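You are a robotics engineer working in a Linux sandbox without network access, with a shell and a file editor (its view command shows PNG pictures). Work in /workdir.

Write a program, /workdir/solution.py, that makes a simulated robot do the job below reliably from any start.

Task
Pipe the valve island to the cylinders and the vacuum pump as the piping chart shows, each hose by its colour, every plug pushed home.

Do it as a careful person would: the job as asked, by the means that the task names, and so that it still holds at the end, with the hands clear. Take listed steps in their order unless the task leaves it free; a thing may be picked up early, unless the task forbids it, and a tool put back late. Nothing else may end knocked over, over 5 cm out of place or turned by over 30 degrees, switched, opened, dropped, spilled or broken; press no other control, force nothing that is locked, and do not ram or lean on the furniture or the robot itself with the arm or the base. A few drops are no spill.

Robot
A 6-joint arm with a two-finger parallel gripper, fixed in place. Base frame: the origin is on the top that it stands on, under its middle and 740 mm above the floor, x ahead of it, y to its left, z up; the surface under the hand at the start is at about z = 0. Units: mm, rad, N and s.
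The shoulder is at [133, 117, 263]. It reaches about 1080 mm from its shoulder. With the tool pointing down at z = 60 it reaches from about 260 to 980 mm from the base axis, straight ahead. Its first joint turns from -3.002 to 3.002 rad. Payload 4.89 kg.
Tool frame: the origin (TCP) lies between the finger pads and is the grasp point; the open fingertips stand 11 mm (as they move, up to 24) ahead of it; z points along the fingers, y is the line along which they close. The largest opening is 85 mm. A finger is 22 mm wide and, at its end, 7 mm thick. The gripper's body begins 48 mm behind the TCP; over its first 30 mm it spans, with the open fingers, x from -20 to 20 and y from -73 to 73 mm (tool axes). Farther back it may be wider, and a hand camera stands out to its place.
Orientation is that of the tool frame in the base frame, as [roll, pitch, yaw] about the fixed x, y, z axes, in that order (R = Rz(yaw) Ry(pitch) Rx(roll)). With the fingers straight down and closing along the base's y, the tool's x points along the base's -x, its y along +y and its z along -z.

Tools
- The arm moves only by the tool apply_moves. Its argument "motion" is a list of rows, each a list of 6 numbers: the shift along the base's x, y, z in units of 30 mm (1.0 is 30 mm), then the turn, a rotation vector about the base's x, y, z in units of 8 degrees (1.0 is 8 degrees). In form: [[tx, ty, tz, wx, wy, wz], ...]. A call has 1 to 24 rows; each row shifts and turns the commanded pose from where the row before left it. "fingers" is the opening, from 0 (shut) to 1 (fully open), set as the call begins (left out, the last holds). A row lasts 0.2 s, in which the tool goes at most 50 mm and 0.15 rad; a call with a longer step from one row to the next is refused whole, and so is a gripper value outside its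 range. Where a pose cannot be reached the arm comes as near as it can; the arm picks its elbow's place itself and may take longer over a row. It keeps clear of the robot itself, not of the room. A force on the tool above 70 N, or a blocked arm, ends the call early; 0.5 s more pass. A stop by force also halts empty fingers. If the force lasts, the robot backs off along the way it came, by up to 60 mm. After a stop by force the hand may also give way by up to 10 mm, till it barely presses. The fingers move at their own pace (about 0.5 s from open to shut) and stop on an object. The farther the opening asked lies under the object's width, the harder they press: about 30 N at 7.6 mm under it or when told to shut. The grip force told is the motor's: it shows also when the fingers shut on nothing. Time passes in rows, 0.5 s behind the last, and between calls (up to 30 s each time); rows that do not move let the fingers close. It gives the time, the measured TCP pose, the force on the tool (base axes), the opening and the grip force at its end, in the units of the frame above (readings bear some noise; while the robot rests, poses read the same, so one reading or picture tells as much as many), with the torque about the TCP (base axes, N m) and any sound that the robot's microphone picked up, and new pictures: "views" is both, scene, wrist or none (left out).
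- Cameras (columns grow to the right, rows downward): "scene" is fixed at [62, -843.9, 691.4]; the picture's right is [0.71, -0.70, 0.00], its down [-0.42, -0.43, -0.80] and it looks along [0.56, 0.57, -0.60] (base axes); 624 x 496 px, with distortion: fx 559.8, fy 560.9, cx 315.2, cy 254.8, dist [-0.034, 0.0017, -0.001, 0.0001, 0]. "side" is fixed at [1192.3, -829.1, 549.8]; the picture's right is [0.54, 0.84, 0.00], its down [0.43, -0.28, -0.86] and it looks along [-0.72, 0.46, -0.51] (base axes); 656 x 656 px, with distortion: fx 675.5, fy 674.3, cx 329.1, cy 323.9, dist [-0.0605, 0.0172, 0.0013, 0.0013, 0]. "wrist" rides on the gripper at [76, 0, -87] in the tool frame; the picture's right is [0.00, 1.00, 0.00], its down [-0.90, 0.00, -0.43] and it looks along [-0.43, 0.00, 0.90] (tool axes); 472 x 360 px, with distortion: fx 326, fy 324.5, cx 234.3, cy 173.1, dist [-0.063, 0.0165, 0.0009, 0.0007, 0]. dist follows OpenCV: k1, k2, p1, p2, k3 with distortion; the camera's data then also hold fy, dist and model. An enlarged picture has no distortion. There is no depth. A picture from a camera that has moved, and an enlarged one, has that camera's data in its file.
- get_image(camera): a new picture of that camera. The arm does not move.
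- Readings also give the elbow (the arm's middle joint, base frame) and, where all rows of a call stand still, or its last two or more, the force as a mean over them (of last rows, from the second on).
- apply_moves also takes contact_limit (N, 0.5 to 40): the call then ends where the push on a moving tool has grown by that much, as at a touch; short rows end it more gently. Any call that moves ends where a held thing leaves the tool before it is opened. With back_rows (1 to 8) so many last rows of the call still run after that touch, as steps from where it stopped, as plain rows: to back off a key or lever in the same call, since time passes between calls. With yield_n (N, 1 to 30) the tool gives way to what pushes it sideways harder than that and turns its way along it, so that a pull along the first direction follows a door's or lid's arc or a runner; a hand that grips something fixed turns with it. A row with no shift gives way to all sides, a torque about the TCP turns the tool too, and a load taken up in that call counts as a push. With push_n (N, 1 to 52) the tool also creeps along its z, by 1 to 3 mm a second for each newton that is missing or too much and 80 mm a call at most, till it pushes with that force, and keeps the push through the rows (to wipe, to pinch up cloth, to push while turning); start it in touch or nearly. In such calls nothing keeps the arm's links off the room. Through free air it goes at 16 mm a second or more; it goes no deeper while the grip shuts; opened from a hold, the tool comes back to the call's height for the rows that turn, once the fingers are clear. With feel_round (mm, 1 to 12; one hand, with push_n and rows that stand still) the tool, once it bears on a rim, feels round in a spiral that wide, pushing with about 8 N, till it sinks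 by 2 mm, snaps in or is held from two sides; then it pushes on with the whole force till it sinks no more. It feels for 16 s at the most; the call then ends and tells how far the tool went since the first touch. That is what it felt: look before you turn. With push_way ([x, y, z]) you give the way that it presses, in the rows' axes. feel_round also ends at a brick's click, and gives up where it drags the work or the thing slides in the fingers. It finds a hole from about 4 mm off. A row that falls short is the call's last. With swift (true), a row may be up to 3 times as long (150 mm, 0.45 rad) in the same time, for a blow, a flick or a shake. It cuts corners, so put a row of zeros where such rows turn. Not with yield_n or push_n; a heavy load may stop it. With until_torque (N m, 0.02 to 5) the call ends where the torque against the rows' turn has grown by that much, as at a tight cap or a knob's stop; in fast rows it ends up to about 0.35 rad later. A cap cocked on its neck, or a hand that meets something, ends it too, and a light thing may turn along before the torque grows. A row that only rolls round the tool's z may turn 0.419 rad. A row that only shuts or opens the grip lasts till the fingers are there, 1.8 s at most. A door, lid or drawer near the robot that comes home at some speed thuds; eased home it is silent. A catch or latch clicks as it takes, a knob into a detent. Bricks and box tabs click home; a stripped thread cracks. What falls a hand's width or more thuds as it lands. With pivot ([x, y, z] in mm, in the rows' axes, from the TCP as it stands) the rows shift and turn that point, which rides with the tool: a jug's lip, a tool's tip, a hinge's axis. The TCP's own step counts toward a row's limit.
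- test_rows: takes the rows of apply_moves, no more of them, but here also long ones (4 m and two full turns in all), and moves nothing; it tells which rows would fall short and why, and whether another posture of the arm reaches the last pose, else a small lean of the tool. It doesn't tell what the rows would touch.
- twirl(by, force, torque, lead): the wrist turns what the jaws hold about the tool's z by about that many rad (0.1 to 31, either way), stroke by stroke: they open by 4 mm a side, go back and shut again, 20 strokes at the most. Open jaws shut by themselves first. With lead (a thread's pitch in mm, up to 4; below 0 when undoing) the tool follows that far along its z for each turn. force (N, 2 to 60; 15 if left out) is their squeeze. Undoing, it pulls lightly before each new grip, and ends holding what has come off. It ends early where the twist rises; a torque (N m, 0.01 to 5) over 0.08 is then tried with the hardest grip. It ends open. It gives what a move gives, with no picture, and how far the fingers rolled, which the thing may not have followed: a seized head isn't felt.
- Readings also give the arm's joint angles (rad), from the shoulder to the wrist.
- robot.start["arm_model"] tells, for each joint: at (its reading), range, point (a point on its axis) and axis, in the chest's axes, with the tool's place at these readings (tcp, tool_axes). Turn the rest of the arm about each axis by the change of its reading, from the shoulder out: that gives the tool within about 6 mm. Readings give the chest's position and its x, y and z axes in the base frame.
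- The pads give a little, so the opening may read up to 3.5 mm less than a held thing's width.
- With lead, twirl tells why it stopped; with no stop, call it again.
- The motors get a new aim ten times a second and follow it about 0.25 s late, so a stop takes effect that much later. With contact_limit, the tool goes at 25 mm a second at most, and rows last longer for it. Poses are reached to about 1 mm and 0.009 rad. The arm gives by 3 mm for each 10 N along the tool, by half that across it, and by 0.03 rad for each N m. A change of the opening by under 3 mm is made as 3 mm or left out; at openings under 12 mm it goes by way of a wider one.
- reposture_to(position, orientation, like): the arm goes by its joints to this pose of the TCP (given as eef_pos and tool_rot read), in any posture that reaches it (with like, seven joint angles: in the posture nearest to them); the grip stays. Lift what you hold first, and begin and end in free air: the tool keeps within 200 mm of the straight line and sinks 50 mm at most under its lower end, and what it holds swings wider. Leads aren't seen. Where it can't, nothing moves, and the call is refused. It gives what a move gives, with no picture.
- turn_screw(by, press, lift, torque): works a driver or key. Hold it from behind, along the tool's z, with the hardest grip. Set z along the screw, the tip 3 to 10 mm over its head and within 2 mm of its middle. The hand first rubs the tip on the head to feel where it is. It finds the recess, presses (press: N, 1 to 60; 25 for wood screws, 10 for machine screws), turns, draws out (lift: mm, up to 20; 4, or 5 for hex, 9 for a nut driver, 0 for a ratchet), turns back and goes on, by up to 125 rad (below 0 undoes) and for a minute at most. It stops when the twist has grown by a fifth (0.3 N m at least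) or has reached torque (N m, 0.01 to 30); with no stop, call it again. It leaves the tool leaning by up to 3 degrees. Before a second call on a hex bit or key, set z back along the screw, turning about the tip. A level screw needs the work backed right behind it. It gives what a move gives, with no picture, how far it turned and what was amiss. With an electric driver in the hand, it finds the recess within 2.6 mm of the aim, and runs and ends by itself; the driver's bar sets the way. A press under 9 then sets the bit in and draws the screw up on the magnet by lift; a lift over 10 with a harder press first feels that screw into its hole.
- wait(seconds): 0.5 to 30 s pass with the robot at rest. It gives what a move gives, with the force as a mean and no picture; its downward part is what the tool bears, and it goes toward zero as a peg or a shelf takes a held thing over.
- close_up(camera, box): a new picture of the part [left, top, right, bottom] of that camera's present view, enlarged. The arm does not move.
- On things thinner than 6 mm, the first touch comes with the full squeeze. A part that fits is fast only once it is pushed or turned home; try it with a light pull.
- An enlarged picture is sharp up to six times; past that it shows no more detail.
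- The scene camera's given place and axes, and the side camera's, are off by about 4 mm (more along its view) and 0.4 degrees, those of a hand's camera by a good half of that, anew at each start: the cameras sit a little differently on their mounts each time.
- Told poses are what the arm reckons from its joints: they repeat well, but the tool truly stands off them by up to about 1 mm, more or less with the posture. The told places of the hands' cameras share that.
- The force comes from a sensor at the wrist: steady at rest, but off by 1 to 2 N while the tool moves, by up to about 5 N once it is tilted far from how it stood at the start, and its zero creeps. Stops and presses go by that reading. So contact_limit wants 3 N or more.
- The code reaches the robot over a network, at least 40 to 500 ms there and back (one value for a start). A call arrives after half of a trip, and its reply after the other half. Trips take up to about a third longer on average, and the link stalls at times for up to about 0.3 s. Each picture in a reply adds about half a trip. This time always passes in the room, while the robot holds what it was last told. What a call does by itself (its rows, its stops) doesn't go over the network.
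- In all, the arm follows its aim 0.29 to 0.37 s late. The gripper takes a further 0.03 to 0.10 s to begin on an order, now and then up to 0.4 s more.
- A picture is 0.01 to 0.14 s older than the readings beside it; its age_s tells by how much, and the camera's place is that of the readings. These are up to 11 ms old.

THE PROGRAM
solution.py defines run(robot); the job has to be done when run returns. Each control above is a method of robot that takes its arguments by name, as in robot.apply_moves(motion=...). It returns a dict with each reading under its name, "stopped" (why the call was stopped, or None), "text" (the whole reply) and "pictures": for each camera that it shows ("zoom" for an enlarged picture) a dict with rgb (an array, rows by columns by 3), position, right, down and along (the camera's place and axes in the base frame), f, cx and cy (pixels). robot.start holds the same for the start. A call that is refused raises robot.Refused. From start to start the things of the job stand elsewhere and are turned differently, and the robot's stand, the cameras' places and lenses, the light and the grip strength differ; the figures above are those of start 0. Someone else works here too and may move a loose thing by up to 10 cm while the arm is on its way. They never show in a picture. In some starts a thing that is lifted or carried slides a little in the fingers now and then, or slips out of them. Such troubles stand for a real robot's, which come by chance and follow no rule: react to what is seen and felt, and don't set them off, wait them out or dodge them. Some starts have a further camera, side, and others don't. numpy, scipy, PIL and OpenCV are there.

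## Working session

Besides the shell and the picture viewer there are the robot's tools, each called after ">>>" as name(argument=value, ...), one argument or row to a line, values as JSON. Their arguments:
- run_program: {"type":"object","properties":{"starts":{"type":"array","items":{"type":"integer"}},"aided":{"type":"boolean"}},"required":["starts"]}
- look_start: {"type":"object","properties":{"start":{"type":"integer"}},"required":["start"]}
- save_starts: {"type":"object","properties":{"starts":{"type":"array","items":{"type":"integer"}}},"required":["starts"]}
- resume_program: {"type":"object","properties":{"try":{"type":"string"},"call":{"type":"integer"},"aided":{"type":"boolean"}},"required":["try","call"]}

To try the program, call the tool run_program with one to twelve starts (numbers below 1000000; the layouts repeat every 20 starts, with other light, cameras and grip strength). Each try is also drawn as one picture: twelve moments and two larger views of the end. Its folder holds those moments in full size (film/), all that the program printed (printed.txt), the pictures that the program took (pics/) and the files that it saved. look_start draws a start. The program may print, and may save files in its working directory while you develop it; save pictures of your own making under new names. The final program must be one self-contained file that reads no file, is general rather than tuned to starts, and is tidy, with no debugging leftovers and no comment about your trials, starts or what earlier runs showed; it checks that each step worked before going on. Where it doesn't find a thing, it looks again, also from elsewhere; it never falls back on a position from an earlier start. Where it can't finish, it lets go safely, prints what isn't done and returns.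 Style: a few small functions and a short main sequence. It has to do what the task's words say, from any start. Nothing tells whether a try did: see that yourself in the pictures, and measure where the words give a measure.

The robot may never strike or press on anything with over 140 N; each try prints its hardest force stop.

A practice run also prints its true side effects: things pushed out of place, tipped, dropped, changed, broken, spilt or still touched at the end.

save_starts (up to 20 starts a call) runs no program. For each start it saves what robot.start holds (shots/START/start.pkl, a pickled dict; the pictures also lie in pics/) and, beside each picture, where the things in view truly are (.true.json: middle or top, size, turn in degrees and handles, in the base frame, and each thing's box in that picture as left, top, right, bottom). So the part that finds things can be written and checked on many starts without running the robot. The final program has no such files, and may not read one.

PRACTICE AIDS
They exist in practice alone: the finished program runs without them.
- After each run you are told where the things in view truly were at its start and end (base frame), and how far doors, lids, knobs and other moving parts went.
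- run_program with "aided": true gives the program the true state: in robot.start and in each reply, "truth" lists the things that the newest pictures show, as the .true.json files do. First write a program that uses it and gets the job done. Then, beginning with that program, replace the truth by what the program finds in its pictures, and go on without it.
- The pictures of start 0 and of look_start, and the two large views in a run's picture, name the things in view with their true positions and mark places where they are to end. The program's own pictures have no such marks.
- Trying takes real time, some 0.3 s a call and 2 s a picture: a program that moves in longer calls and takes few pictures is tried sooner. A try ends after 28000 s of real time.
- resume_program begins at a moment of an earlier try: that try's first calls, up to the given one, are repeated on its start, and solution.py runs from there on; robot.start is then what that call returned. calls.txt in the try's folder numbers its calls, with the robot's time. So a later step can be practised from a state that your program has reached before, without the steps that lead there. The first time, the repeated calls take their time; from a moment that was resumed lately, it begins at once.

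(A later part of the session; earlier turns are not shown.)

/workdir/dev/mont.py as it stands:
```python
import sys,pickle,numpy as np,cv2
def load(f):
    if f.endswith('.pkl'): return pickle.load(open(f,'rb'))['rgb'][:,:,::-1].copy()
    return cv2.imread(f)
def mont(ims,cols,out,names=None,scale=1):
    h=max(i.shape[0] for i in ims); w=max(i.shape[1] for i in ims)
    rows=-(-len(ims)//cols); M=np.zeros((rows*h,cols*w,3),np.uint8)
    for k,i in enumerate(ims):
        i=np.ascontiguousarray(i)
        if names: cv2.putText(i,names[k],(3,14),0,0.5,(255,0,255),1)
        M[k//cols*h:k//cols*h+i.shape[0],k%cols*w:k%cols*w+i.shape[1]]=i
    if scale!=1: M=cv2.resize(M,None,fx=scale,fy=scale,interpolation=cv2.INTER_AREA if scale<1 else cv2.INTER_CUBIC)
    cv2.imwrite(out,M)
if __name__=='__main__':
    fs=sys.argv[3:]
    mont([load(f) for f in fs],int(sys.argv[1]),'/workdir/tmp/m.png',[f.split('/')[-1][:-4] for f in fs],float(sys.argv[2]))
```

```bash
cd /workdir; cat dev/p3_plugs.py
```

```text
# ---------------------------------------------------------------- seeing colours and the chart

COLOURS = ('red', 'green', 'blue', 'yellow', 'black')


def disc(size):
    return cv2.getStructuringElement(cv2.MORPH_ELLIPSE, (size, size))


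def balanced(view):
    """A picture's colours, scaled so that its light parts are a white of 1."""
    rgb = cv2.GaussianBlur(view.rgb, (0, 0), 0.7) + 4
    light = rgb.min(2)
    return rgb / np.median(rgb[light >= np.percentile(light, 70)], axis=0)


def colour_masks(view):
    """For each hose colour, how surely each pixel has it, from 0 to 1."""
    rgb = balanced(view)
    r, g, b = np.log(rgb).transpose(2, 0, 1)
    leads = {'red': r - np.maximum(g, b) - 0.45,
             'green': g - np.maximum(r, b) - 0.2,
             'blue': b - np.maximum(r, g) - 0.27,
             'yellow': np.minimum(np.minimum(r, g) - b - 0.4, 0.5 - abs(r - g))}
    masks = {colour: np.clip(0.5 + lead / 0.2, 0, 1) for colour, lead in leads.items()}
    backdrop = cv2.morphologyEx(rgb.min(2), cv2.MORPH_OPEN, np.ones((11, 11)))
    backdrop = cv2.blur(cv2.morphologyEx(backdrop, cv2.MORPH_CLOSE, np.ones((65, 65))), (15, 15))
    grey = rgb.max(2) / np.clip(backdrop, 0.53, 1.1)
    without_sheen = cv2.morphologyEx(grey, cv2.MORPH_OPEN, disc(15))
    dark = np.clip(0.5 + (0.56 - 0.55 * grey - 0.45 * without_sheen) / 0.15, 0, 1)
    masks['black'] = dark * (1 - cv2.dilate(np.max(list(masks.values()), 0), np.ones((5, 5))))
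    return masks


def colour_at(view, points):
    """The hose colour that a picture shows at most of these points, or None."""
    shares = {colour: view.sample(points, mask).mean() for colour, mask in colour_masks(view).items()}
    shares['black'] = 0.5 * (np.median(view.sample(points, balanced(view))) < 0.62)
    return max(shares, key=shares.get) if max(shares.values()) >= 0.5 else None


def chart_dots(view):
    """The round dots at which the chart's lines end, as (column, row, colour) from left to right."""
    dots = []
    around = np.linspace(0, 2 * np.pi, 32, endpoint=False)
    for colour, mask in colour_masks(view).items():
        mask = np.uint8(cv2.resize(mask, None, fx=3, fy=3) > 0.5)
        radius = cv2.GaussianBlur(cv2.distanceTransform(mask, cv2.DIST_L2, 5), (0, 0), 1.5)
        peaks = (radius == cv2.dilate(radius, np.ones((31, 31)))) & (radius > 8) & (radius < 24)
        for column, row in cv2.connectedComponentsWithStats(np.uint8(peaks))[3][1:].astype(int):
            circle = [column, row] + 2 * radius[row, column] * np.c_[np.cos(around), np.sin(around)]
            if cv2.remap(mask, np.float32([circle]), None, cv2.INTER_NEAREST).mean() < 0.42:
                dots.append((column, row, colour))
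    return sorted(dots)


def piping_in(view):
    """Each port's hose colour, from the chart's line of ten dots, or None."""
    dots = chart_dots(view)
    for (x0, y0, _), (x1, y1, _) in product(dots, dots):
        if x1 > x0 + 400:
            line = [colour for x, y, colour in dots if x0 <= x <= x1 and abs(y0 + (y1 - y0) * (x - x0) / (x1 - x0) - y) < 9]
            if len(line) == 10 and set(line[2:7]) == set(line[:2] + line[7:]) == set(COLOURS):
                return dict(zip(PORT_X, line))
    return None


def read_chart(arm):
    """Looks at the chart behind the row; gives each port's hose colour."""
    for (distance, tilt), x in product(((340, 65), (300, 72), (400, 60)), (0, -100, 100, -200, 200)):
        piping = piping_in(arm.look_at(np.array([x, 130, 150]), distance, tilt=tilt))
        if piping:
            return piping
    raise Unfinished('the piping chart could not be read')


# ---------------------------------------------------------------- seeing plugs and hoses

# fit tells how well a plug shows in a picture; bend is how far its hose turns behind it.
Plug = namedtuple('Plug', 'colour middle yaw fit pitch bend', defaults=[0.0, 0.0])


def distinct(fits):
    """Plugs from the best fit on, without those that overlap a better one."""
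    plugs = []
    for plug in sorted(fits, key=lambda plug: -plug.fit):
        if all(max(abs((plug.middle - other.middle) @ turn(other.yaw))[:2] / [15, 27]) > 1 for other in plugs):
            plugs.append(plug)
    return plugs


class TableMap:
    """The hoses and loose plugs in a picture taken from above with the fingers wide open."""

    def __init__(self, view, used_ports):
        self.view, self.masks, self.connected = view, colour_masks(view), set(used_ports.values())
        height, width = view.rgb.shape[:2]
        finger = np.array([[0, 0.74], [0.14, 0.62], [0.22, 0.58], [0.3, 0.6], [0.3, 0.8], [0.2, 1], [0, 1]])
        fingers = [finger * [width, height], ([1, 0] + finger * [-1, 1]) * [width, height]]
        blocks = [view.project(grid((x, x + 52), (-1.5, 80), (0, 60, 120))) for x in range(-313, 363, 52)]
        in_ports = [view.project(port_place(port) + grid((-r, r), (y, 0), (-0.8 * r, 0.8 * r)))
                    for port in used_ports for r, y in ((10.5, -30), (6, -38))]
        self.seen = 1 - self.outline(fingers + blocks + in_ports)
        self.masks = {colour: mask * self.seen for colour, mask in self.masks.items()}

    def outline(self, pixel_groups):
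        mask = np.zeros(self.view.rgb.shape[:2], np.float32)
        for pixels in pixel_groups:
            cv2.fillConvexPoly(mask, cv2.convexHull(np.int32(pixels).reshape(-1, 2)), 1)
        return mask

    def outline_fits(self, colour):
        """The fits of a plug's outline (a body, a gap at the ferrule, then the hose); hidden parts count little."""
        others = np.max([self.masks[other] for other in COLOURS if other not in (colour, 'black')], 0)
        shown = self.seen * (1 - cv2.dilate(others, np.ones((5, 5) if colour == 'black' else (3, 3))))
        evidence = np.dstack([(self.masks[colour] - 0.09) * shown, 0.75 * shown])

        def shares(points, *parts):
            patch = self.view.sample(points, evidence) + np.float32([0.09, 0.25])
            return np.dstack([np.divide(*cv2.split(cv2.filter2D(patch, -1, np.float32(part)))) for part in parts])

        x, y, _ = np.moveaxis(grid(range(-14, 15), range(-40, 41), 0), -1, 0)
        body = (abs(x) < BODY_RADIUS) & (abs(y) < BODY_HALF)
        border = ((abs(x) > BODY_RADIUS) | (abs(y) > BODY_HALF)) & (abs(y) < 20) & ((abs(x) > 5) | (colour != 'black'))
        hose, ahead = (abs(x) < 3) & (y < -24), (abs(x) < 3) & (y > 29)
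        table = grid(range(-620, 620, 2), range(-340, 60, 2), 11)
        filled = shares(table, np.exp(-(x * x + y * y) / 25))[..., 0]
        spots = table[(filled == cv2.dilate(filled, np.ones((9, 9)))) & (filled > 0.45) & (filled < 0.999)]
        for spot, yaw in product(spots, range(-180, 180, 4)):
            patch = spot + grid(range(-32, 33), range(-58, 59), 0) @ turn(yaw).T
            match = shares(patch, body, border, hose, ahead)[40:-40, 14:-14] @ [0.8, -0.6, 0.15, -0.2]
            for row, column in np.argwhere((match == cv2.dilate(match, np.ones((11, 11)))) & (match > 0.5)):
                yield Plug(colour, patch[row + 40, column + 14] - 2 * UP, yaw, match[row, column])

    def find_plugs(self, colour):
        """The likely plugs of a colour: outlines with hose behind them and none ahead."""
        def hose_at(plug, swing):
            places = [place for place, _ in self.trace(plug._replace(yaw=plug.yaw + swing), 70)]
            return min(self.view.sample([places], self.masks[colour]).sum() / 6, 1)

        fits = [plug._replace(fit=plug.fit + 0.15 * hose_at(plug, 0) - 0.1 * hose_at(plug, 180) - 0.1)
                for plug in self.outline_fits(colour)]
        return distinct(plug for plug in fits if plug.fit > 0.57)

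    def trace(self, plug, length):
        """Places and headings along the hose behind a plug, every 5 mm as far as it is seen."""
        others = np.max([mask for colour, mask in self.masks.items() if colour != plug.colour], 0)
        support = np.maximum(self.masks[plug.colour], 0.4 * others)
        path = [(plug.middle + turn(plug.yaw) @ [0, -25, -3], plug.yaw)]
        bends = np.arange(-24, 25, 3)
        for _ in range(length // 5):
            place, yaw = path[-1]
            feelers = np.array([grid((-2, 0, 2), range(-15, -2, 2), 0).reshape(-1, 3) @ turn(yaw + bend).T for bend in bends])
            fits = self.view.sample(place + feelers, support).mean(1) - abs(bends) / 400
            if fits.max() < 0.3:
                break
            yaw += bends[fits.argmax()]
            path.append((place + turn(yaw) @ [0, -5, 0], yaw))
        return path

    def clutter(self, plug):
        """Masks of what is in a plug's way: hoses that lie, hoses that hang from a port, and other plugs."""
        own = [place + grid((-6, 6), (-6, 6), 0) @ turn(yaw).T for place, yaw in self.trace(plug, 170)]
        own = self.outline(map(self.view.project, own + [plug.middle + grid((-12, 12), (-25, 27), (-5, 9)) @ turn(plug.yaw).T]))
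        masks = {colour: mask * (1 - own * (colour in (plug.colour, 'black'))) for colour, mask in self.masks.items()}
        lying, hanging = (np.max([mask * ((colour in self.connected) == hangs) for colour, mask in masks.items()], 0)
                          for hangs in (False, True))
        size = int(13 * self.view.focal[0] / np.linalg.norm(self.view.position - plug.middle))
        return lying, hanging, np.max([cv2.morphologyEx(mask, cv2.MORPH_OPEN, disc(size)) for mask in masks.values()], 0)

    def area(self, mask, place, yaw, across, along, z=9):
        """A mask's area in square mm, at height z, within a width to both sides of a place and a range along it."""
        points = place * [1, 1, 0] + grid(np.arange(-across, across + 0.1), np.arange(*along), z) @ turn(yaw).T
        return (self.view.sample(points, mask) > 0.7).sum()


def plug_edges(eyes, rolls):
    """Points on the edges that a rolled plug shows to each eye, and the directions across them, in its own axes."""
    facing = np.arctan2(eyes[:, :1], eyes[:, 2:])
    facet = np.pi / 4
    first_corner = (np.radians(rolls) + facet / 2 - facing) % facet

    def around(angles, y, radius=None):
        if radius is None:
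            radius = BODY_RADIUS / np.cos((angles - first_corner) % facet - facet / 2)
        return np.stack(np.broadcast_arrays(radius * np.sin(facing + angles), y, radius * np.cos(facing + angles)), -1)

    def skyline(angles, y, radius=None):
        return around(np.where((eyes[:, 1:2] - y) * y > 0, np.pi - angles, angles), y, radius)

    flanks = np.array([-1.52, 1.52])
    along = [around(first_corner + facet * np.arange(-2, 2), y) for y in np.linspace(-12, 13, 8)]
    along += [around(flanks, y, 4) for y in np.linspace(18, 25, 6)] + [around(flanks, y, 7.75 + y / 8) for y in (-19, -21)]
    along += [around(flanks, BODY_HALF + STEM - CHAMFER * part, 2.6 + 1.4 * part) for part in (0.2, 0.4, 0.6, 0.8)]
    across = [around(np.linspace(-1.1, 1.1, 12), y) for y in (-BODY_HALF, BODY_HALF)]
    across += [skyline(np.array([-1.1, -0.9, -0.7, 0.7, 0.9, 1.1]), BODY_HALF),
               skyline(np.linspace(-0.8, 0.8, 12), BODY_HALF + STEM, 2.6),
               around(np.linspace(-0.8, 0.8, 6), BODY_HALF + STEM - CHAMFER, 4),
               around(np.linspace(-0.5, 0.5, 8), -BODY_HALF - FERRULE, 5)]
    along, across = np.hstack(along), np.hstack(across)
    normals = [np.broadcast_to(around(np.pi / 2, 0, 1), along.shape), np.broadcast_to([0, 1, 0], across.shape)]
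    return np.hstack([along, across]), np.hstack(normals)


def fit_plug(view, middle, axes, reach):
    """Fits a plug's edges near a guessed pose; gives its middle, its yaw and pitch off the guess, and the fit."""
    ray = view.position - middle
    pixel, ways = np.linalg.norm(ray) / view.focal[0], np.array([axes[:, 0], axes[:, 1], ray / (ray @ axes[:, 2])])
    coarse, fine = ((blur, cv2.GaussianBlur(np.sqrt(view.rgb), (0, 0), blur / pixel)) for blur in np.maximum([0.3, 0.18], 0.7 * pixel))

    def contrast(poses, blur, image):
        turned = axes @ Rotation.from_euler('ZX', poses[:, 3:5], degrees=True).as_matrix()
        places = middle + poses[:, None, :3] @ ways
        points, normals = plug_edges(((view.position - places) @ turned)[:, 0], poses[:, 5:])
        sides = [view.sample(places + (points + side * normals) @ turned.transpose(0, 2, 1), image) for side in (-blur, blur)]
        step = np.linalg.norm(sides[0] - sides[1], axis=-1)
        return (step / (step + 2)).mean(1) - abs(poses[:, 2:5]) @ [0.003, 0.001, 0.001]

    sideways = np.array(list(product(np.arange(-3, 3.1, 0.3), [0], [0], (-3, 0, 3), [0], range(-21, 22, 3))))
    lengthways = np.array(list(product([0], np.arange(-12, 8, 0.4), np.linspace(-1, 1, 9) * reach, [0], np.linspace(-3, 3, 13) * reach, [0])))
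    pose = np.zeros(6)
    for steps in (sideways, lengthways, sideways, lengthways / 3):
        pose = pose + steps[contrast(pose + steps, *coarse).argmax()]
    fit = minimize(lambda pose: -contrast(pose[None], *fine)[0], pose, method='Nelder-Mead',
                   options={'initial_simplex': pose + np.eye(7, 6) * [0.2, 0.2, 0.7, 1, 1.5, 2], 'xatol': 0.05})
    return middle + fit.x[:3] @ ways, fit.x[3:5], -fit.fun
```

```bash
cd /workdir; cat dev/p4_act.py
```

```text
# ---------------------------------------------------------------- taking a plug

def awkwardness(order, used_ports):
    """How much a hose's first plug passes over the second, or leaves it under a hose that hangs from a port."""
    (_, port), (twin, twin_port) = order
    passing = (PORT_X[port] - twin.middle[0]) * np.sign(PORT_X[twin_port] - PORT_X[port])
    dragged_to = np.clip(twin.middle[0], PORT_X[port] - HOSE_SPAN, PORT_X[port] + HOSE_SPAN)
    return max(passing, -70) + passing / 20 + sum(max(0, 55 - abs(dragged_to - PORT_X[used])) for used in used_ports)


def survey(arm, colour, ports, failures):
    """Looks along the table for a hose's loose plugs; gives (plug, port) pairs, the one to do first in front."""
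    def failures_at(plug):
        return sum(np.linalg.norm(plug.middle - place) < 15 for place in failures)

    found, middle = [], np.mean([PORT_X[port] for port in ports])
    stops = sorted(range(-340, 341, 170), key=lambda x: abs(x - middle))
    for tilt, x in product((30, 55), [middle] + stops[1:]):
        table = TableMap(arm.look_at(np.array([x, -170 if tilt == 30 else -110, 0]), 330, tilt=tilt), arm.used_ports)
        for plug in table.find_plugs(colour):
            if colour != 'black' or np.linalg.norm(arm.in_base(plug.middle)) > BASE_RADIUS:
                bend = table.trace(plug, 250)[-1][1] - plug.yaw
                found.append(plug._replace(fit=plug.fit - 0.03 * failures_at(plug), bend=bend))
        if sum(plug.fit > 0.76 for plug in distinct(found)) >= len(ports):
            break
    plugs = sorted(distinct(found)[:len(ports)], key=lambda plug: plug.middle[0] / 2 - plug.bend)
    if len(plugs) < 2:
        return [(plug, min(ports, key=lambda port: abs(PORT_X[port] - plug.middle[0]))) for plug in plugs]
    pairs = list(zip(plugs, ports))
    return min(pairs, pairs[::-1], key=lambda order: (failures_at(order[0][0]), awkwardness(order, arm.used_ports)))


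def measure_plug(arm, view, plug):
    """A plug with its height and pitch, for it may rest on other hoses; as it was where its edges do not show."""
    axes = turn(plug.yaw)
    close = arm.close_up(view, plug.middle + grid((-18, 18), (-36, 40), 0) @ axes.T)
    guesses = (close.at_height(close.project(plug.middle), z) for z in (9, 20, 31, 42))
    middle, (yaw, pitch), fit = max((fit_plug(close, guess, axes, 6) for guess in guesses), key=lambda fit: fit[2])
    if fit < 0.35:
        return plug
    return plug._replace(middle=np.maximum(middle, [-np.inf, -np.inf, BODY_RADIUS]), yaw=plug.yaw + yaw, pitch=pitch)


def look_closely(arm, plug):
    """A map from right above a plug, and the plug as found in it; its fit is 0 where it does not show."""
    for _ in range(2):
        table = TableMap(arm.look_at(plug.middle + turn(plug.yaw) @ [0, -20, 0], 205, plug.yaw), arm.used_ports)
        seen = max(table.find_plugs(plug.colour), default=None,
                   key=lambda other: other.fit - np.linalg.norm(other.middle - plug.middle) / 70)
        if seen is None or np.linalg.norm(seen.middle - plug.middle) > 35:
            return table, plug._replace(fit=0)
        if abs((seen.yaw - plug.yaw + 180) % 360 - 180) < 40:
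            break
        plug = seen
    return table, measure_plug(arm, table.view, seen)


def reachable_grip(arm, place, yaw, opening, tilts, clearance):
    """A pose in which the fingertips stand on both sides of a place, this far over the table, or None."""
    for roll, tilt in product((0, -8, 8, -15, 15), tilts):
        sin, cos = np.sin(np.radians(tilt)), np.cos(np.radians(tilt))
        lean = (opening / 2 + 7) * np.tan(np.radians(abs(roll)))
        offset = [0, 9.5 - 23 * sin - 11 * cos, 23 * cos + 11 * sin + clearance + lean - place[2]]
        pose = pose_of(place + turn(yaw, 0, roll) @ offset, yaw, tilt, roll)
        if hand_is_clear(pose, opening, arm.used_ports) and arm.can_go(*arm.way_to(pose)):
            return pose
    return None


def plan_body_grip(arm, table, plug, tolerance):
    """The pose and the opening with which to take a plug that lies free, or None."""
    lying, hanging, bodies = table.clutter(plug)
    at = plug.middle, plug.yaw
    if not plug.fit or table.area(lying, *at, 4, (-21, 25), plug.middle[2] + 5) > tolerance:
        return None
    for opening in (29, 23):
        reach = opening / 2 + 8
        if table.area(bodies, *at, reach, (-20, 12)) + table.area(hanging, *at, reach - 2, (-30, 12), HANGING_Z) < tolerance:
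            tilts, clearance = ((15, 30), 4.5) if table.area(lying, *at, reach, (-16, 8), 4) > 20 else ((30, 20, 10), 1.5)
            pose = reachable_grip(arm, *at, opening, tilts, max(clearance, plug.middle[2] - 13))
            if pose is not None:
                return pose, opening
    return None


def plan_hose_grip(arm, table, plug):
    """A grip on the hose behind a plug, its heading, and the side from which to come in past hanging hoses."""
    lying, hanging, _ = table.clutter(plug)
    choices = []
    for (index, (place, yaw)), step in product(list(enumerate(table.trace(plug, 150)))[4:], (0, -14, 14, -27, 27)):
        side = turn(yaw) @ [step, 0, 0]
        if step == 0 or -130 < place[1] < -85:
            crowd = table.area(lying, place, yaw, 17, (-16, 12), 4) + table.area(hanging, place + side, yaw, 19, (-20, 12), HANGING_Z)
            choices.append((crowd + 3 * abs(index - 6) + abs(step), place * [1, 1, 0] + 3 * UP, yaw, side))
    for _, place, yaw, side in sorted(choices, key=lambda choice: choice[0])[:10]:
        grip = reachable_grip(arm, place, (yaw + 90) % 180 - 90, 16, (10, 0, 25, -15), 0.8)
        if grip is not None:
            return grip, yaw, side
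    return None


def take(arm, pose, opening, widths, side=np.zeros(3)):
    """Comes down into a grip, from the given side, and shuts; tells whether a thing of the right width is held."""
    arm.go(*arm.way_to(shifted(pose, side), 90)[:2], opening=opening)
    arm.go(shifted(pose, side + 17 * UP), shifted(pose, 17 * UP), pose, contact_limit=8)
    if np.linalg.norm((arm.pose - pose)[:3] / [3, 3, 7]) < 1:
        arm.go(opening=0)
        if widths[0] < arm.width < widths[1]:
            return True
        arm.go(opening=opening)
    arm.shift(60 * UP, pace=15)
    return False


def draw_out(arm, by):
    """Draws what is held along the table, then lifts it; tells whether it came freely."""
    low = shifted(arm.pose, 7 * UP)
    return arm.go(low, shifted(low, by), shifted(low, by + 65 * UP), contact_limit=8)


def put_down(arm, pose):
    """Lays what is held down at a pose, or short of it where its hose snags, and leaves it there."""
    arm.go(*arm.way_to(pose, 85)[:2], contact_limit=6)
    arm.shift((pose[2] - arm.pose[2]) * UP, contact_limit=5)
    arm.go(opening=arm.width + 10)
    arm.shift(65 * UP, pace=15)


def free_places(table, plug, yaw, near_x):
    """Places on the table for a plug, from the best on: uncluttered, in view, and near the plug and near_x."""
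    lying, hanging, _ = table.clutter(plug)

    def cost(place):
        unseen = 1 - table.view.sample(place + grid((-20, 20), (-20, 20), 0), table.seen).mean()
        crowd = sum(table.area(lying, place, yaw, across, along) + table.area(hanging, place, yaw, across + 12, along, HANGING_Z)
                    for across, along in ((33, (-35, 35)), (12, (-70, -35))))
        return crowd + 300 * unseen + np.linalg.norm(place - plug.middle) + 1.5 * abs(place[0] - near_x)

    return sorted(grid(plug.middle[0] + np.arange(-120, 121, 10), range(-160, -69, 10), plug.middle[2]).reshape(-1, 3), key=cost)


def move_by_hose(arm, table, plug, port):
    """Takes a plug that is hemmed in by its hose and lays it at a free place; tells whether it did."""
    plan = plan_hose_grip(arm, table, plug)
    if plan is None:
        return False
    grip, heading, side = plan
    near_x = np.mean([PORT_X[port]] + [PORT_X[used] for used, colour in arm.used_ports.items() if colour == plug.colour])
    swing = np.clip(np.clip(plug.yaw, -50, 50) - plug.yaw, -70, 70)
    ends = (pose_of(place - turn(swing) @ (plug.middle - grip[:3]), grip[3] + swing, *grip[4:])
            for place in free_places(table, plug, plug.yaw + swing, near_x))
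    end = next((end for end in ends if hand_is_clear(end, 16, arm.used_ports) and arm.can_go(grip, shifted(end, 80 * UP), end)), None)
    if end is None or not take(arm, grip, 16, (1.5, 8), side):
        return False
    draw_out(arm, side + turn(heading) @ [0, -20, 0] + [0, min(0, -55 - plug.middle[1]), 0])
    put_down(arm, shifted(end, 3 * UP))
    return True


# ---------------------------------------------------------------- plugging in

def plug_in_hand(arm, view, colour, hold):
    """Measures how the plug sits: its middle and axes in the tool's frame, or None where it is lost or askew."""
    tcp, axes = arm.pose[:3], tool_axes(*arm.pose[3:])
    guess, guess_axes = tcp + axes @ hold[0], axes @ hold[1]
    close = arm.close_up(view, guess + grid((-14, 14), (-30, 36), 0) @ guess_axes.T)
    middle, angles, fit = fit_plug(close, guess, guess_axes, 6)
    plug_axes = guess_axes @ turn(*angles)
    if fit < 0.35 or colour_at(view, middle + grid(range(-6, 7, 3), range(-10, 9, 3), 6) @ plug_axes.T) != colour:
        return None
    held = (middle - tcp) @ axes
    arm.side_errors.append(arm.mount_error[0] - held[1])
    arm.mount_error[0] = np.median(arm.side_errors)
    return held * [1, 0, 1], axes.T @ plug_axes


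def press_from_behind(arm, port, gap):
    """Pushes a plug that stands out of its port home, with the fingers astride its ferrule."""
    for roll in (0, -10, -20, -30, -40):
        pose = pose_of(port_place(port) + turn(roll=roll) @ [0, HOME_Y - BODY_HALF - gap - 19, 17], 0, 10, roll)
        above = shifted(pose, turn(roll=roll) @ [0, 0, 45])
        if arm.can_go(*arm.way_to(above), pose):
            arm.go(*arm.way_to(above), opening=28)
            if arm.go(pose, contact_limit=6):
                arm.go(opening=13.5)
                arm.shift([0, gap + 22, 0], pace=2, contact_limit=32)
                arm.shift([0, -3, 0], opening=28)
            arm.go(above, pace=15)
            return


def push_home(arm, port, home):
    """Feeds the plug into a port, pushes it until it snaps and lets go; False where it misses the port."""
    arm.go(shifted(home, [0, -19, 0]), contact_limit=8)
    arm.go(shifted(home, [0, -3, 0]), contact_limit=15)
    if arm.holds_plug:
        if arm.pose[1] < home[1] - 10:
            return False
        arm.shift([0, 28, 0], pace=2, contact_limit=26)
    arm.go(opening=28)
    arm.shift(-45 * tool_axes(*arm.pose[3:])[:, 2], pace=15)
    fingertips_in_the_way = not hand_is_clear(shifted(home, [0, 2.5, 0]), 19)
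    if fingertips_in_the_way or 'snap' not in arm.sounds:
        press_from_behind(arm, port, 7)
    return True


def plug_in(arm, colour, port, hold):
    """Carries the held plug to its port and pushes it home; tells whether it was left in the port."""
    def holding_at(offset, axes):
        return pose_of(port_place(port) + offset - axes @ hold[0], *angles_of(axes))

    for roll in (0, -10, -20, -30, -40, 10, 20):
        before = holding_at([0, -70, 15], tool_axes(roll=roll))
        if arm.can_go(*arm.way_to(before), holding_at([0, 5, 0], turn(roll=roll) @ hold[1].T)):
            break
    else:
        return False
    way = arm.way_to(before, 100)
    for lift in (0, 0, -2, 2):
        if not arm.go(*way, contact_limit=9, views='wrist') or not arm.holds_plug:
            return False
        hold = plug_in_hand(arm, arm.view(), colour, hold)
        if hold is None:
            return False
        ring = find_ring(arm.view(), port)
        if ring is not None:
            arm.frame[:2] += turn(arm.frame[2])[:2, 0] * (arm.view().at_height(ring, PORT_Z)[0] - PORT_X[port])
        home = holding_at([0, HOME_Y, lift], turn(roll=roll) @ hold[1].T)
        if not hand_is_clear(shifted(home, [0, -2, 0]), 19):
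            return False
        if push_home(arm, port, home):
            return True
        way = [shifted(arm.pose, [0, -15, 0]), before]
    arm.go(*way, pace=15)
    return False


def fetch(arm, plug, port, grip, opening):
    """Takes a plug by its body and plugs it in, or else lays it back; tells whether it is in."""
    if not take(arm, grip, opening, (17, 20.5)):
        return False
    pose = arm.pose
    hold = (plug.middle - pose[:3]) @ tool_axes(*pose[3:]) * [1, 0, 1], tool_axes(tilt=pose[4] - plug.pitch).T
    back = np.array([0, min(0, -72 - plug.middle[1]), 0])
    if draw_out(arm, back) and plug_in(arm, plug.colour, port, hold):
        arm.used_ports[port] = plug.colour
    elif arm.width > 3:
        put_down(arm, shifted(pose, back))
    return port in arm.used_ports


def connect(arm, colour, ports):
    """Puts a hose's loose plugs into its open ports, freeing them first where they are hemmed in."""
    misses, hemmed, failures = 0, 0, []
    for _ in range(10):
        arm.sounds = ''
        open_ports = [port for port in ports if port not in arm.used_ports]
        pairs = survey(arm, colour, open_ports, failures) if open_ports else []
        if not pairs:
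            return
        plug, port = pairs[0]
        table, plug = look_closely(arm, plug)
        grip = plan_body_grip(arm, table, plug, 25 + 20 * hemmed ** 2) if misses < 2 else None
        if grip:
            worked = fetch(arm, plug, port, *grip)
            misses, hemmed = 0 if worked else misses + 1, 0
        else:
            worked = move_by_hose(arm, table, plug, port)
            misses, hemmed = 0, hemmed + 1
        if not worked:
            failures.append(plug.middle)
        if 'pop' in arm.sounds or (port in arm.used_ports and 'snap' not in arm.sounds):
            inspect(arm)


# ---------------------------------------------------------------- checking the work

def gap_at(view, port, colour):
    """How far a plug of this colour stands out of its home in a port, or None where none is seen."""
    home = port_place(port) + [0, HOME_Y, 0]
    middle = fit_plug(view, home, np.eye(3), 1)[0]
    body, hose = grid(range(-6, 7, 3), range(-10, 9, 3), 6), grid((-1, 0, 1), range(-30, -25), 0)
    return home[1] - middle[1] if colour_at(view, middle + body) == colour_at(view, middle + hose) == colour else None


def inspect(arm):
    """Looks at the used ports, strikes off empty ones and presses loose plugs; gives those with their plug home."""
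    gaps = {}
    for ports, tilt in product(('AB', '12345', 'CDE'), (45, 32)):
        unsure = [port for port in ports if port in arm.used_ports and gaps.get(port) is None]
        if unsure:
            view = arm.look_at(np.mean([port_place(port) for port in unsure], 0) + [0, -15, 0], 210, tilt=tilt)
        for port in unsure:
            gaps[port] = gap_at(view, port, arm.used_ports[port])
            if (gaps[port] or 0) < LOOSE and find_ring(view, port, 3) is not None:
                del arm.used_ports[port], gaps[port]
    gaps = {port: gap for port, gap in gaps.items() if gap is not None}
    for port, gap in gaps.items():
        if gap > DOUBTFUL:
            press_from_behind(arm, port, gap)
    return {port for port, gap in gaps.items() if gap < LOOSE}


def stand_clear(arm):
    """Lays down what the hand may still hold and raises it."""
    if 3 < arm.width < 22:
        put_down(arm, pose_of([arm.pose[0], min(arm.pose[1], -110), 27], *arm.pose[3:]))
    arm.shift(max(0, 250 - arm.pose[2]) * UP)


def run(robot):
    arm, done = Arm(robot), set()
    try:
        find_ports(arm)
        piping = read_chart(arm)
        hoses = {colour: [port for port in piping if piping[port] == colour] for colour in COLOURS}
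        for _ in range(4):
            for colour in sorted(hoses, key=lambda colour: max(abs(PORT_X[port]) for port in hoses[colour])):
                connect(arm, colour, hoses[colour])
            done = inspect(arm)
            if len(done) == len(PORT_X) and 'pop' not in arm.sounds:
                break
    except (Unfinished, robot.Refused) as problem:
        print('Stopped:', problem)
    stand_clear(arm)
    if len(done) < len(PORT_X):
        print('Not done: no plug is seen home in', ', '.join(port for port in PORT_X if port not in done))
```

```bash
cd /workdir; ls runs/014_start101 | head -20; ls shots; cat dev/show.py dev/data.py; python dev/show.py runs/014_start101 2 1.3 3 5 7 9
```

```text
calls.txt
film
film.png
log.txt
pics
printed.txt
solution.py
v003_wrist.pkl
v005_wrist.pkl
v007_wrist.pkl
v009_wrist.pkl
v011_wrist.pkl
v013_wrist.pkl
v015_wrist.pkl
v016_zoom.pkl
v023_wrist.pkl
v024_zoom.pkl
v031_wrist.pkl
v033_wrist.pkl
v034_zoom.pkl
0
1
10
11
12
13
14
15
16
17
18
19
2
3
4
5
6
7
8
9
# show.py run cols scale n n n ...  (nearest wrist/zoom picture at or after call n)
from data import *
import lib as S
run=glob.glob('/workdir/runs/'+sys.argv[1])[0]; fs=sorted(glob.glob(run+'/v*.pkl'),key=lambda f:int(f.split('/v')[-1].split('_')[0])); ims=[];names=[]
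for n in sys.argv[4:]:
    f=next(f for f in fs if int(f.split('/v')[-1].split('_')[0])>=int(n)); d=load(f,S); ims.append(bgr(d)); names.append(d['name']+' '+d['who'][0])
mont(ims,int(sys.argv[2]),'/workdir/tmp/m.png',names,float(sys.argv[3]))
import sys,glob,pickle,numpy as np,cv2
sys.path.insert(0,'/workdir'); sys.path.insert(0,'/workdir/dev')
from mont import mont
def load(f,S):
    d=pickle.load(open(f,'rb')); d['pic']['rgb']=cv2.imdecode(d['pic']['rgb'],1); d['view']=S.View(d['pic'],d['frame'],d['mount']); d['f']=f
    d['name']=f.split('/')[-2].split('start')[1]+':'+f.split('/')[-1][1:4]
    fr=d['frame']; d['p']=(np.array(d['reply']['eef_pos'])-[*fr[:2],0])@S.turn(fr[2]); d['R']=S.turn(-fr[2])@S.Rotation.from_euler('xyz',d['reply']['tool_rot']).as_matrix()
    T=d['truth'] or []; T=T['things'] if isinstance(T,dict) else T
    d['plugs']=[(t['name'].split()[0],(np.array(t['centre'])-[*fr[:2],0])@S.turn(fr[2]),t['yaw'],t['tilt']) for t in T if 'plug' in t['name']]
    return d
def bgr(d): return np.ascontiguousarray(d['pic']['rgb'][:,:,::-1])Traceback (most recent call last):
  File "/workdir/dev/show.py", line 4, in <module>
    run=glob.glob('/workdir/runs/'+sys.argv[1])[0]; fs=sorted(glob.glob(run+'/v*.pkl'),key=lambda f:int(f.split('/v')[-1].split('_')[0])); ims=[];names=[]
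        ~~~~~~~~~~~~~~~~~~~~~~~~~~~~~~~~~~~~~~~^^^
IndexError: list index out of range
```

```bash
cd /workdir; python dev/show.py 014_start101 2 1.3 3 5 7 9; ls runs/014_start101/pics | head; ls shots/1 shots/1/pics
```

```text
000_scene.json
000_scene.png
000_side.json
000_side.png
000_wrist.json
000_wrist.png
004_wrist.json
004_wrist.png
006_wrist.json
006_wrist.png
shots/1:
pics
start.pkl

shots/1/pics:
000_scene.json
000_scene.png
000_scene.true.json
000_side.json
000_side.png
000_side.true.json
000_wrist.json
000_wrist.png
000_wrist.true.json
```

View /workdir/tmp/m.png

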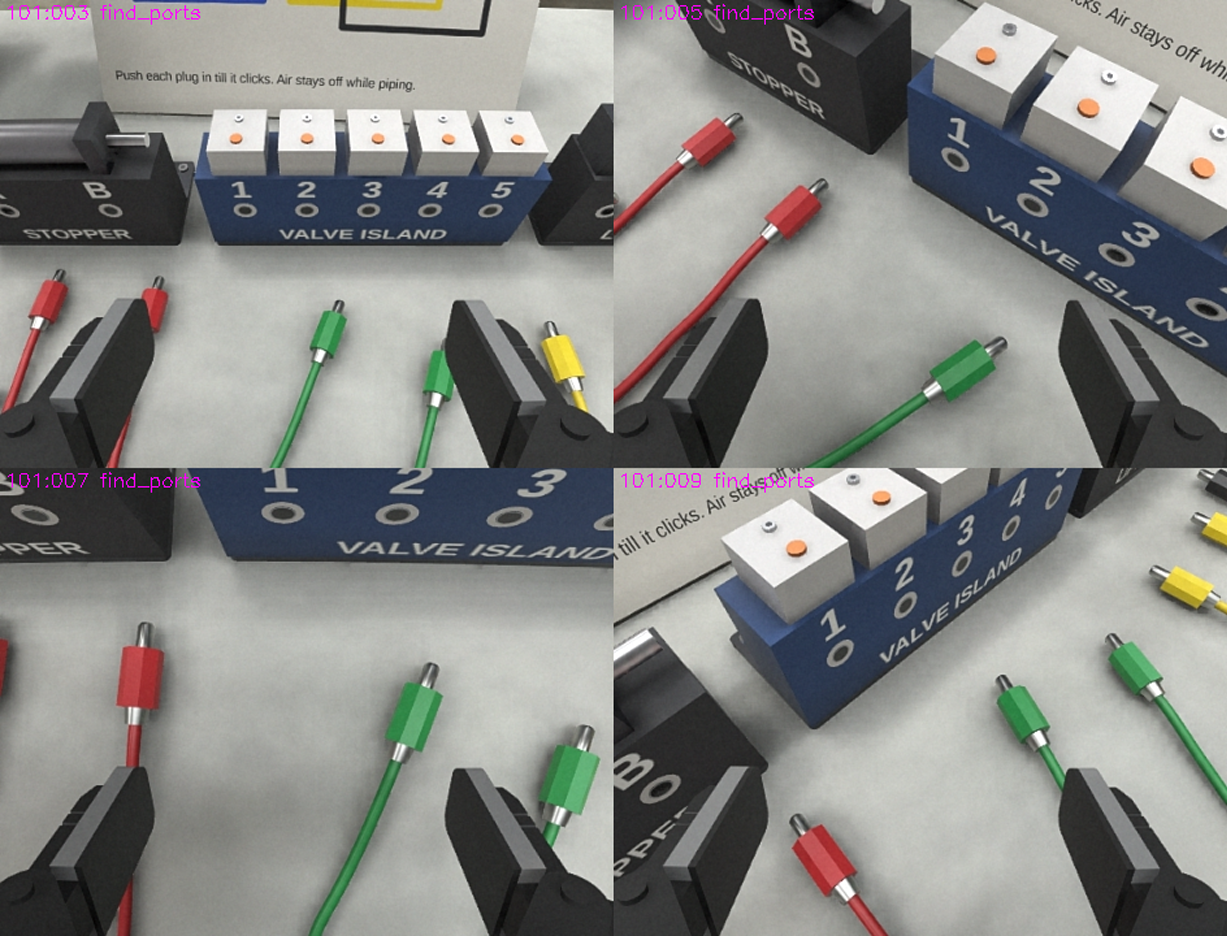

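View /workdir/runs/014_start101/pics/000_scene.png

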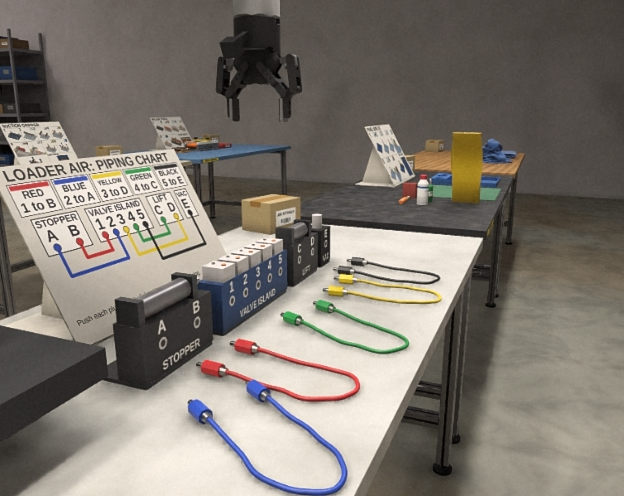

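```bash
cd /workdir; for d in runs/0*; do if [ -f $d/log.txt ]; then a=$(grep -m1 guess_row $d/log.txt); b=$(grep '   frame' $d/log.txt | tail -1 | cut -c1-40); n=$(grep -c guess_row $d/log.txt); [ -n "$a" ] && echo "$(basename $d) $n $a $b"; fi; done; cat runs/014_start101/pics/000_scene.json
```

```text
005_start0 1 guess_row (.) -> ([ 556.8 -182.6    1.3] 0.87)    frame [549.27, -189.27, 0.08] mount [
005_start10 1 guess_row (.) -> ([ 558.  -135.1    0. ] 0.82)    frame [551.94, -140.96, 0.08] mount [
005_start17 1 guess_row (.) -> ([ 495.9 -284.5    0.3] 0.83)    frame [500.79, -290.25, 0.06] mount [
005_start19 1 guess_row (.) -> ([ 584.8 -302.9    0.7] 0.87)    frame [600.66, -290.94, 0.07] mount [
005_start6 1 guess_row (.) -> ([ 399.9 -282.1    0.3] 0.86)    frame [400.46, -291.09, 0.18] mount [
005_start9 1 guess_row (.) -> ([ 605.5 -244.1    0.3] 0.87)    frame [598.85, -241.11, -0.07] mount 
007_start2 1 guess_row (.) -> ([ 451.6 -294.3    0.3] 0.86)    frame [451.19, -289.72, 0.11] mount [
007_start9 1 guess_row (.) -> ([ 605.5 -244.1    0.3] 0.87)    frame [599.19, -241.2, -0.07] mount [
008_start0 1 guess_row (.) -> ([ 556.8 -182.6    1.3] 0.87)    frame [549.45, -189.03, -0.0] mount [
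008_start10 1 guess_row (.) -> ([ 558.  -135.1    0. ] 0.82)    frame [551.94, -140.84, 0.16] mount [
008_start12 2 guess_row (.) -> ([ 498.4 -223.6    0. ] 0.84)    frame [498.62, -240.1, -0.08] mount [
008_start13 1 guess_row (.) -> ([ 545.  -192.6    0.3] 0.85)    frame [549.88, -188.72, 0.3] mount [0
008_start15 2 guess_row (.) -> ([ 564.7 -156.3    0.7] 0.86)    frame [550.96, -141.27, 0.05] mount [
008_start16 1 guess_row (.) -> ([ 556.7 -287.8    0. ] 0.88)    frame [550.35, -291.68, -0.17] mount 
008_start17 1 guess_row (.) -> ([ 495.9 -284.5    0.3] 0.83)    frame [500.96, -290.26, 0.16] mount [
008_start6 1 guess_row (.) -> ([ 399.9 -282.1    0.3] 0.86)    frame [400.95, -290.85, 0.14] mount [
009_start1 1 guess_row (.) -> ([ 557.8 -184.9   -0.3] 0.84)    frame [550.51, -191.4, 0.21] mount [0
009_start13 1 guess_row (.) -> ([ 545.  -192.6    0.3] 0.85)    frame [549.94, -188.68, 0.27] mount [
009_start14 1 guess_row (.) -> ([ 551.7 -288.4    1. ] 0.84)    frame [548.89, -290.3, -0.09] mount [
009_start16 1 guess_row (.) -> ([ 556.7 -287.8    0. ] 0.88)    frame [550.28, -291.67, -0.09] mount 
009_start18 1 guess_row (.) -> ([ 489.2 -187.5    0.7] 0.84)    frame [499.45, -191.28, -0.02] mount 
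009_start8 1 guess_row (.) -> ([ 566.4 -188.3   -0.7] 0.88)    frame [551.28, -191.28, 0.11] mount [
010_start22 1 guess_row (.) -> ([ 446.4 -291.2    0.3] 0.89)    frame [451.26, -290.61, 0.06] mount [
010_start23 1 guess_row (.) -> ([ 524.1 -291.     1. ] 0.83)    frame [547.44, -289.85, -0.23] mount 
010_start24 1 guess_row (.) -> ([ 496.9 -241.1    0.3] 0.85)    frame [500.23, -238.04, 0.07] mount [
010_start25 1 guess_row (.) -> ([ 499.9 -243.1    0. ] 0.89)    frame [500.0, -241.13, 0.17] mount [-
010_start27 1 guess_row (.) -> ([ 533.1 -191.6    0.3] 0.78)    frame [549.9, -189.3, 0.21] mount [0.
010_start29 1 guess_row (.) -> ([ 589.9 -245.4    0.3] 0.89)    frame [598.88, -239.37, 0.01] mount [
010_start31 1 guess_row (.) -> ([ 505.4 -185.1    0. ] 0.94)    frame [499.62, -189.94, -0.03] mount 
010_start39 1 guess_row (.) -> ([ 587.9 -290.9    0.3] 0.85)    frame [598.41, -290.34, 0.04] mount [
011_start40 2 guess_row (.) -> ([ 565.5 -169.5    0. ] 0.78)    frame [547.96, -189.93, 0.37] mount [
011_start41 1 guess_row (.) -> ([ 556.2 -194.5    0. ] 0.89)    frame [550.53, -188.34, 0.18] mount [
011_start43 1 guess_row (.) -> ([ 548.5 -290.     0.3] 0.90)    frame [551.73, -289.47, 0.22] mount [
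011_start47 1 guess_row (.) -> ([ 544.7 -195.4    0. ] 0.81)    frame [548.93, -190.52, 0.04] mount [
011_start48 1 guess_row (.) -> ([ 564.2 -193.9    0. ] 0.85)    frame [548.25, -189.78, 0.19] mount [
011_start52 1 guess_row (.) -> ([ 499.2 -236.4    0.7] 0.83)    frame [498.97, -238.44, 0.17] mount [
011_start53 1 guess_row (.) -> ([ 535.5 -191.8   -0.7] 0.83)    frame [550.38, -188.61, 0.04] mount [
011_start56 2 guess_row (.) -> ([ 550.8 -271.1    0.3] 0.79)    frame [548.77, -290.28, 0.12] mount [
012_start60 1 guess_row (.) -> ([ 547.9 -195.2    0.3] 0.82)    frame [550.6, -191.58, 0.03] mount [-
012_start63 2 guess_row (.) -> ([ 548.7 -272.3    0.3] 0.86)    frame [551.29, -288.48, -0.11] mount 
012_start66 2 guess_row (.) -> ([ 399.9 -275.     0.3] 0.79)    frame [398.91, -291.39, -0.17] mount 
012_start70 1 guess_row (.) -> ([ 534.1 -140.6    0.7] 0.82)    frame [551.55, -140.19, 0.48] mount [
012_start74 2 guess_row (.) -> ([ 542.2 -272.     0. ] 0.83)    frame [550.83, -291.02, 0.24] mount [
012_start75 1 guess_row (.) -> ([ 534.5 -154.     1. ] 0.88)    frame [548.91, -139.1, 0.44] mount [-
012_start77 1 guess_row (.) -> ([ 485.2 -297.8    0. ] 0.90)    frame [501.26, -291.71, 0.07] mount [
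012_start78 1 guess_row (.) -> ([ 489.9 -189.5    0.3] 0.78)    frame [500.87, -189.85, -0.03] mount 
013_start81 2 guess_row (.) -> ([ 528.2 -167.6    0. ] 0.77)    frame [549.45, -189.21, -0.05] mount 
013_start82 2 guess_row (.) -> ([ 465.8 -265.1    0.3] 0.86)    frame [449.09, -291.42, -0.06] mount 
013_start84 1 guess_row (.) -> ([ 475.  -236.5    0.3] 0.76)    frame [498.81, -239.43, 0.25] mount [
013_start89 1 guess_row (.) -> ([ 599.5 -238.9    0. ] 0.86)    frame [599.4, -240.73, 0.14] mount [0
013_start91 1 guess_row (.) -> ([ 512.4 -204.1    0.7] 0.88)    frame [499.31, -188.93, 0.03] mount [
013_start99 1 guess_row (.) -> ([ 606.7 -280.5   -0.3] 0.87)    frame [600.23, -291.92, 0.11] mount [
014_start101 1 guess_row (.) -> ([ 502.  -207.8    0. ] 0.82)    frame [461.78, -190.31, -0.3] mount [
014_start104 1 guess_row (.) -> ([ 496.9 -233.8    0.7] 0.79)    frame [500.36, -242.13, -0.02] mount 
014_start114 1 guess_row (.) -> ([ 546.9 -285.3    1. ] 0.90)    frame [551.32, -290.11, -0.05] mount 
{"position": [-266.6, -633.5, 350.2], "right": [0.3764, -0.9265, 0.0], "down": [-0.2495, -0.1014, -0.9631], "along": [0.8922, 0.3625, -0.2693], "f": 555.5, "cx": 315.2, "cy": 254.8, "fy": 556.6, "dist": [-0.034, 0.0017, -0.001, 0.0001, 0], "model": "radial", "age_s": 0.046}
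```

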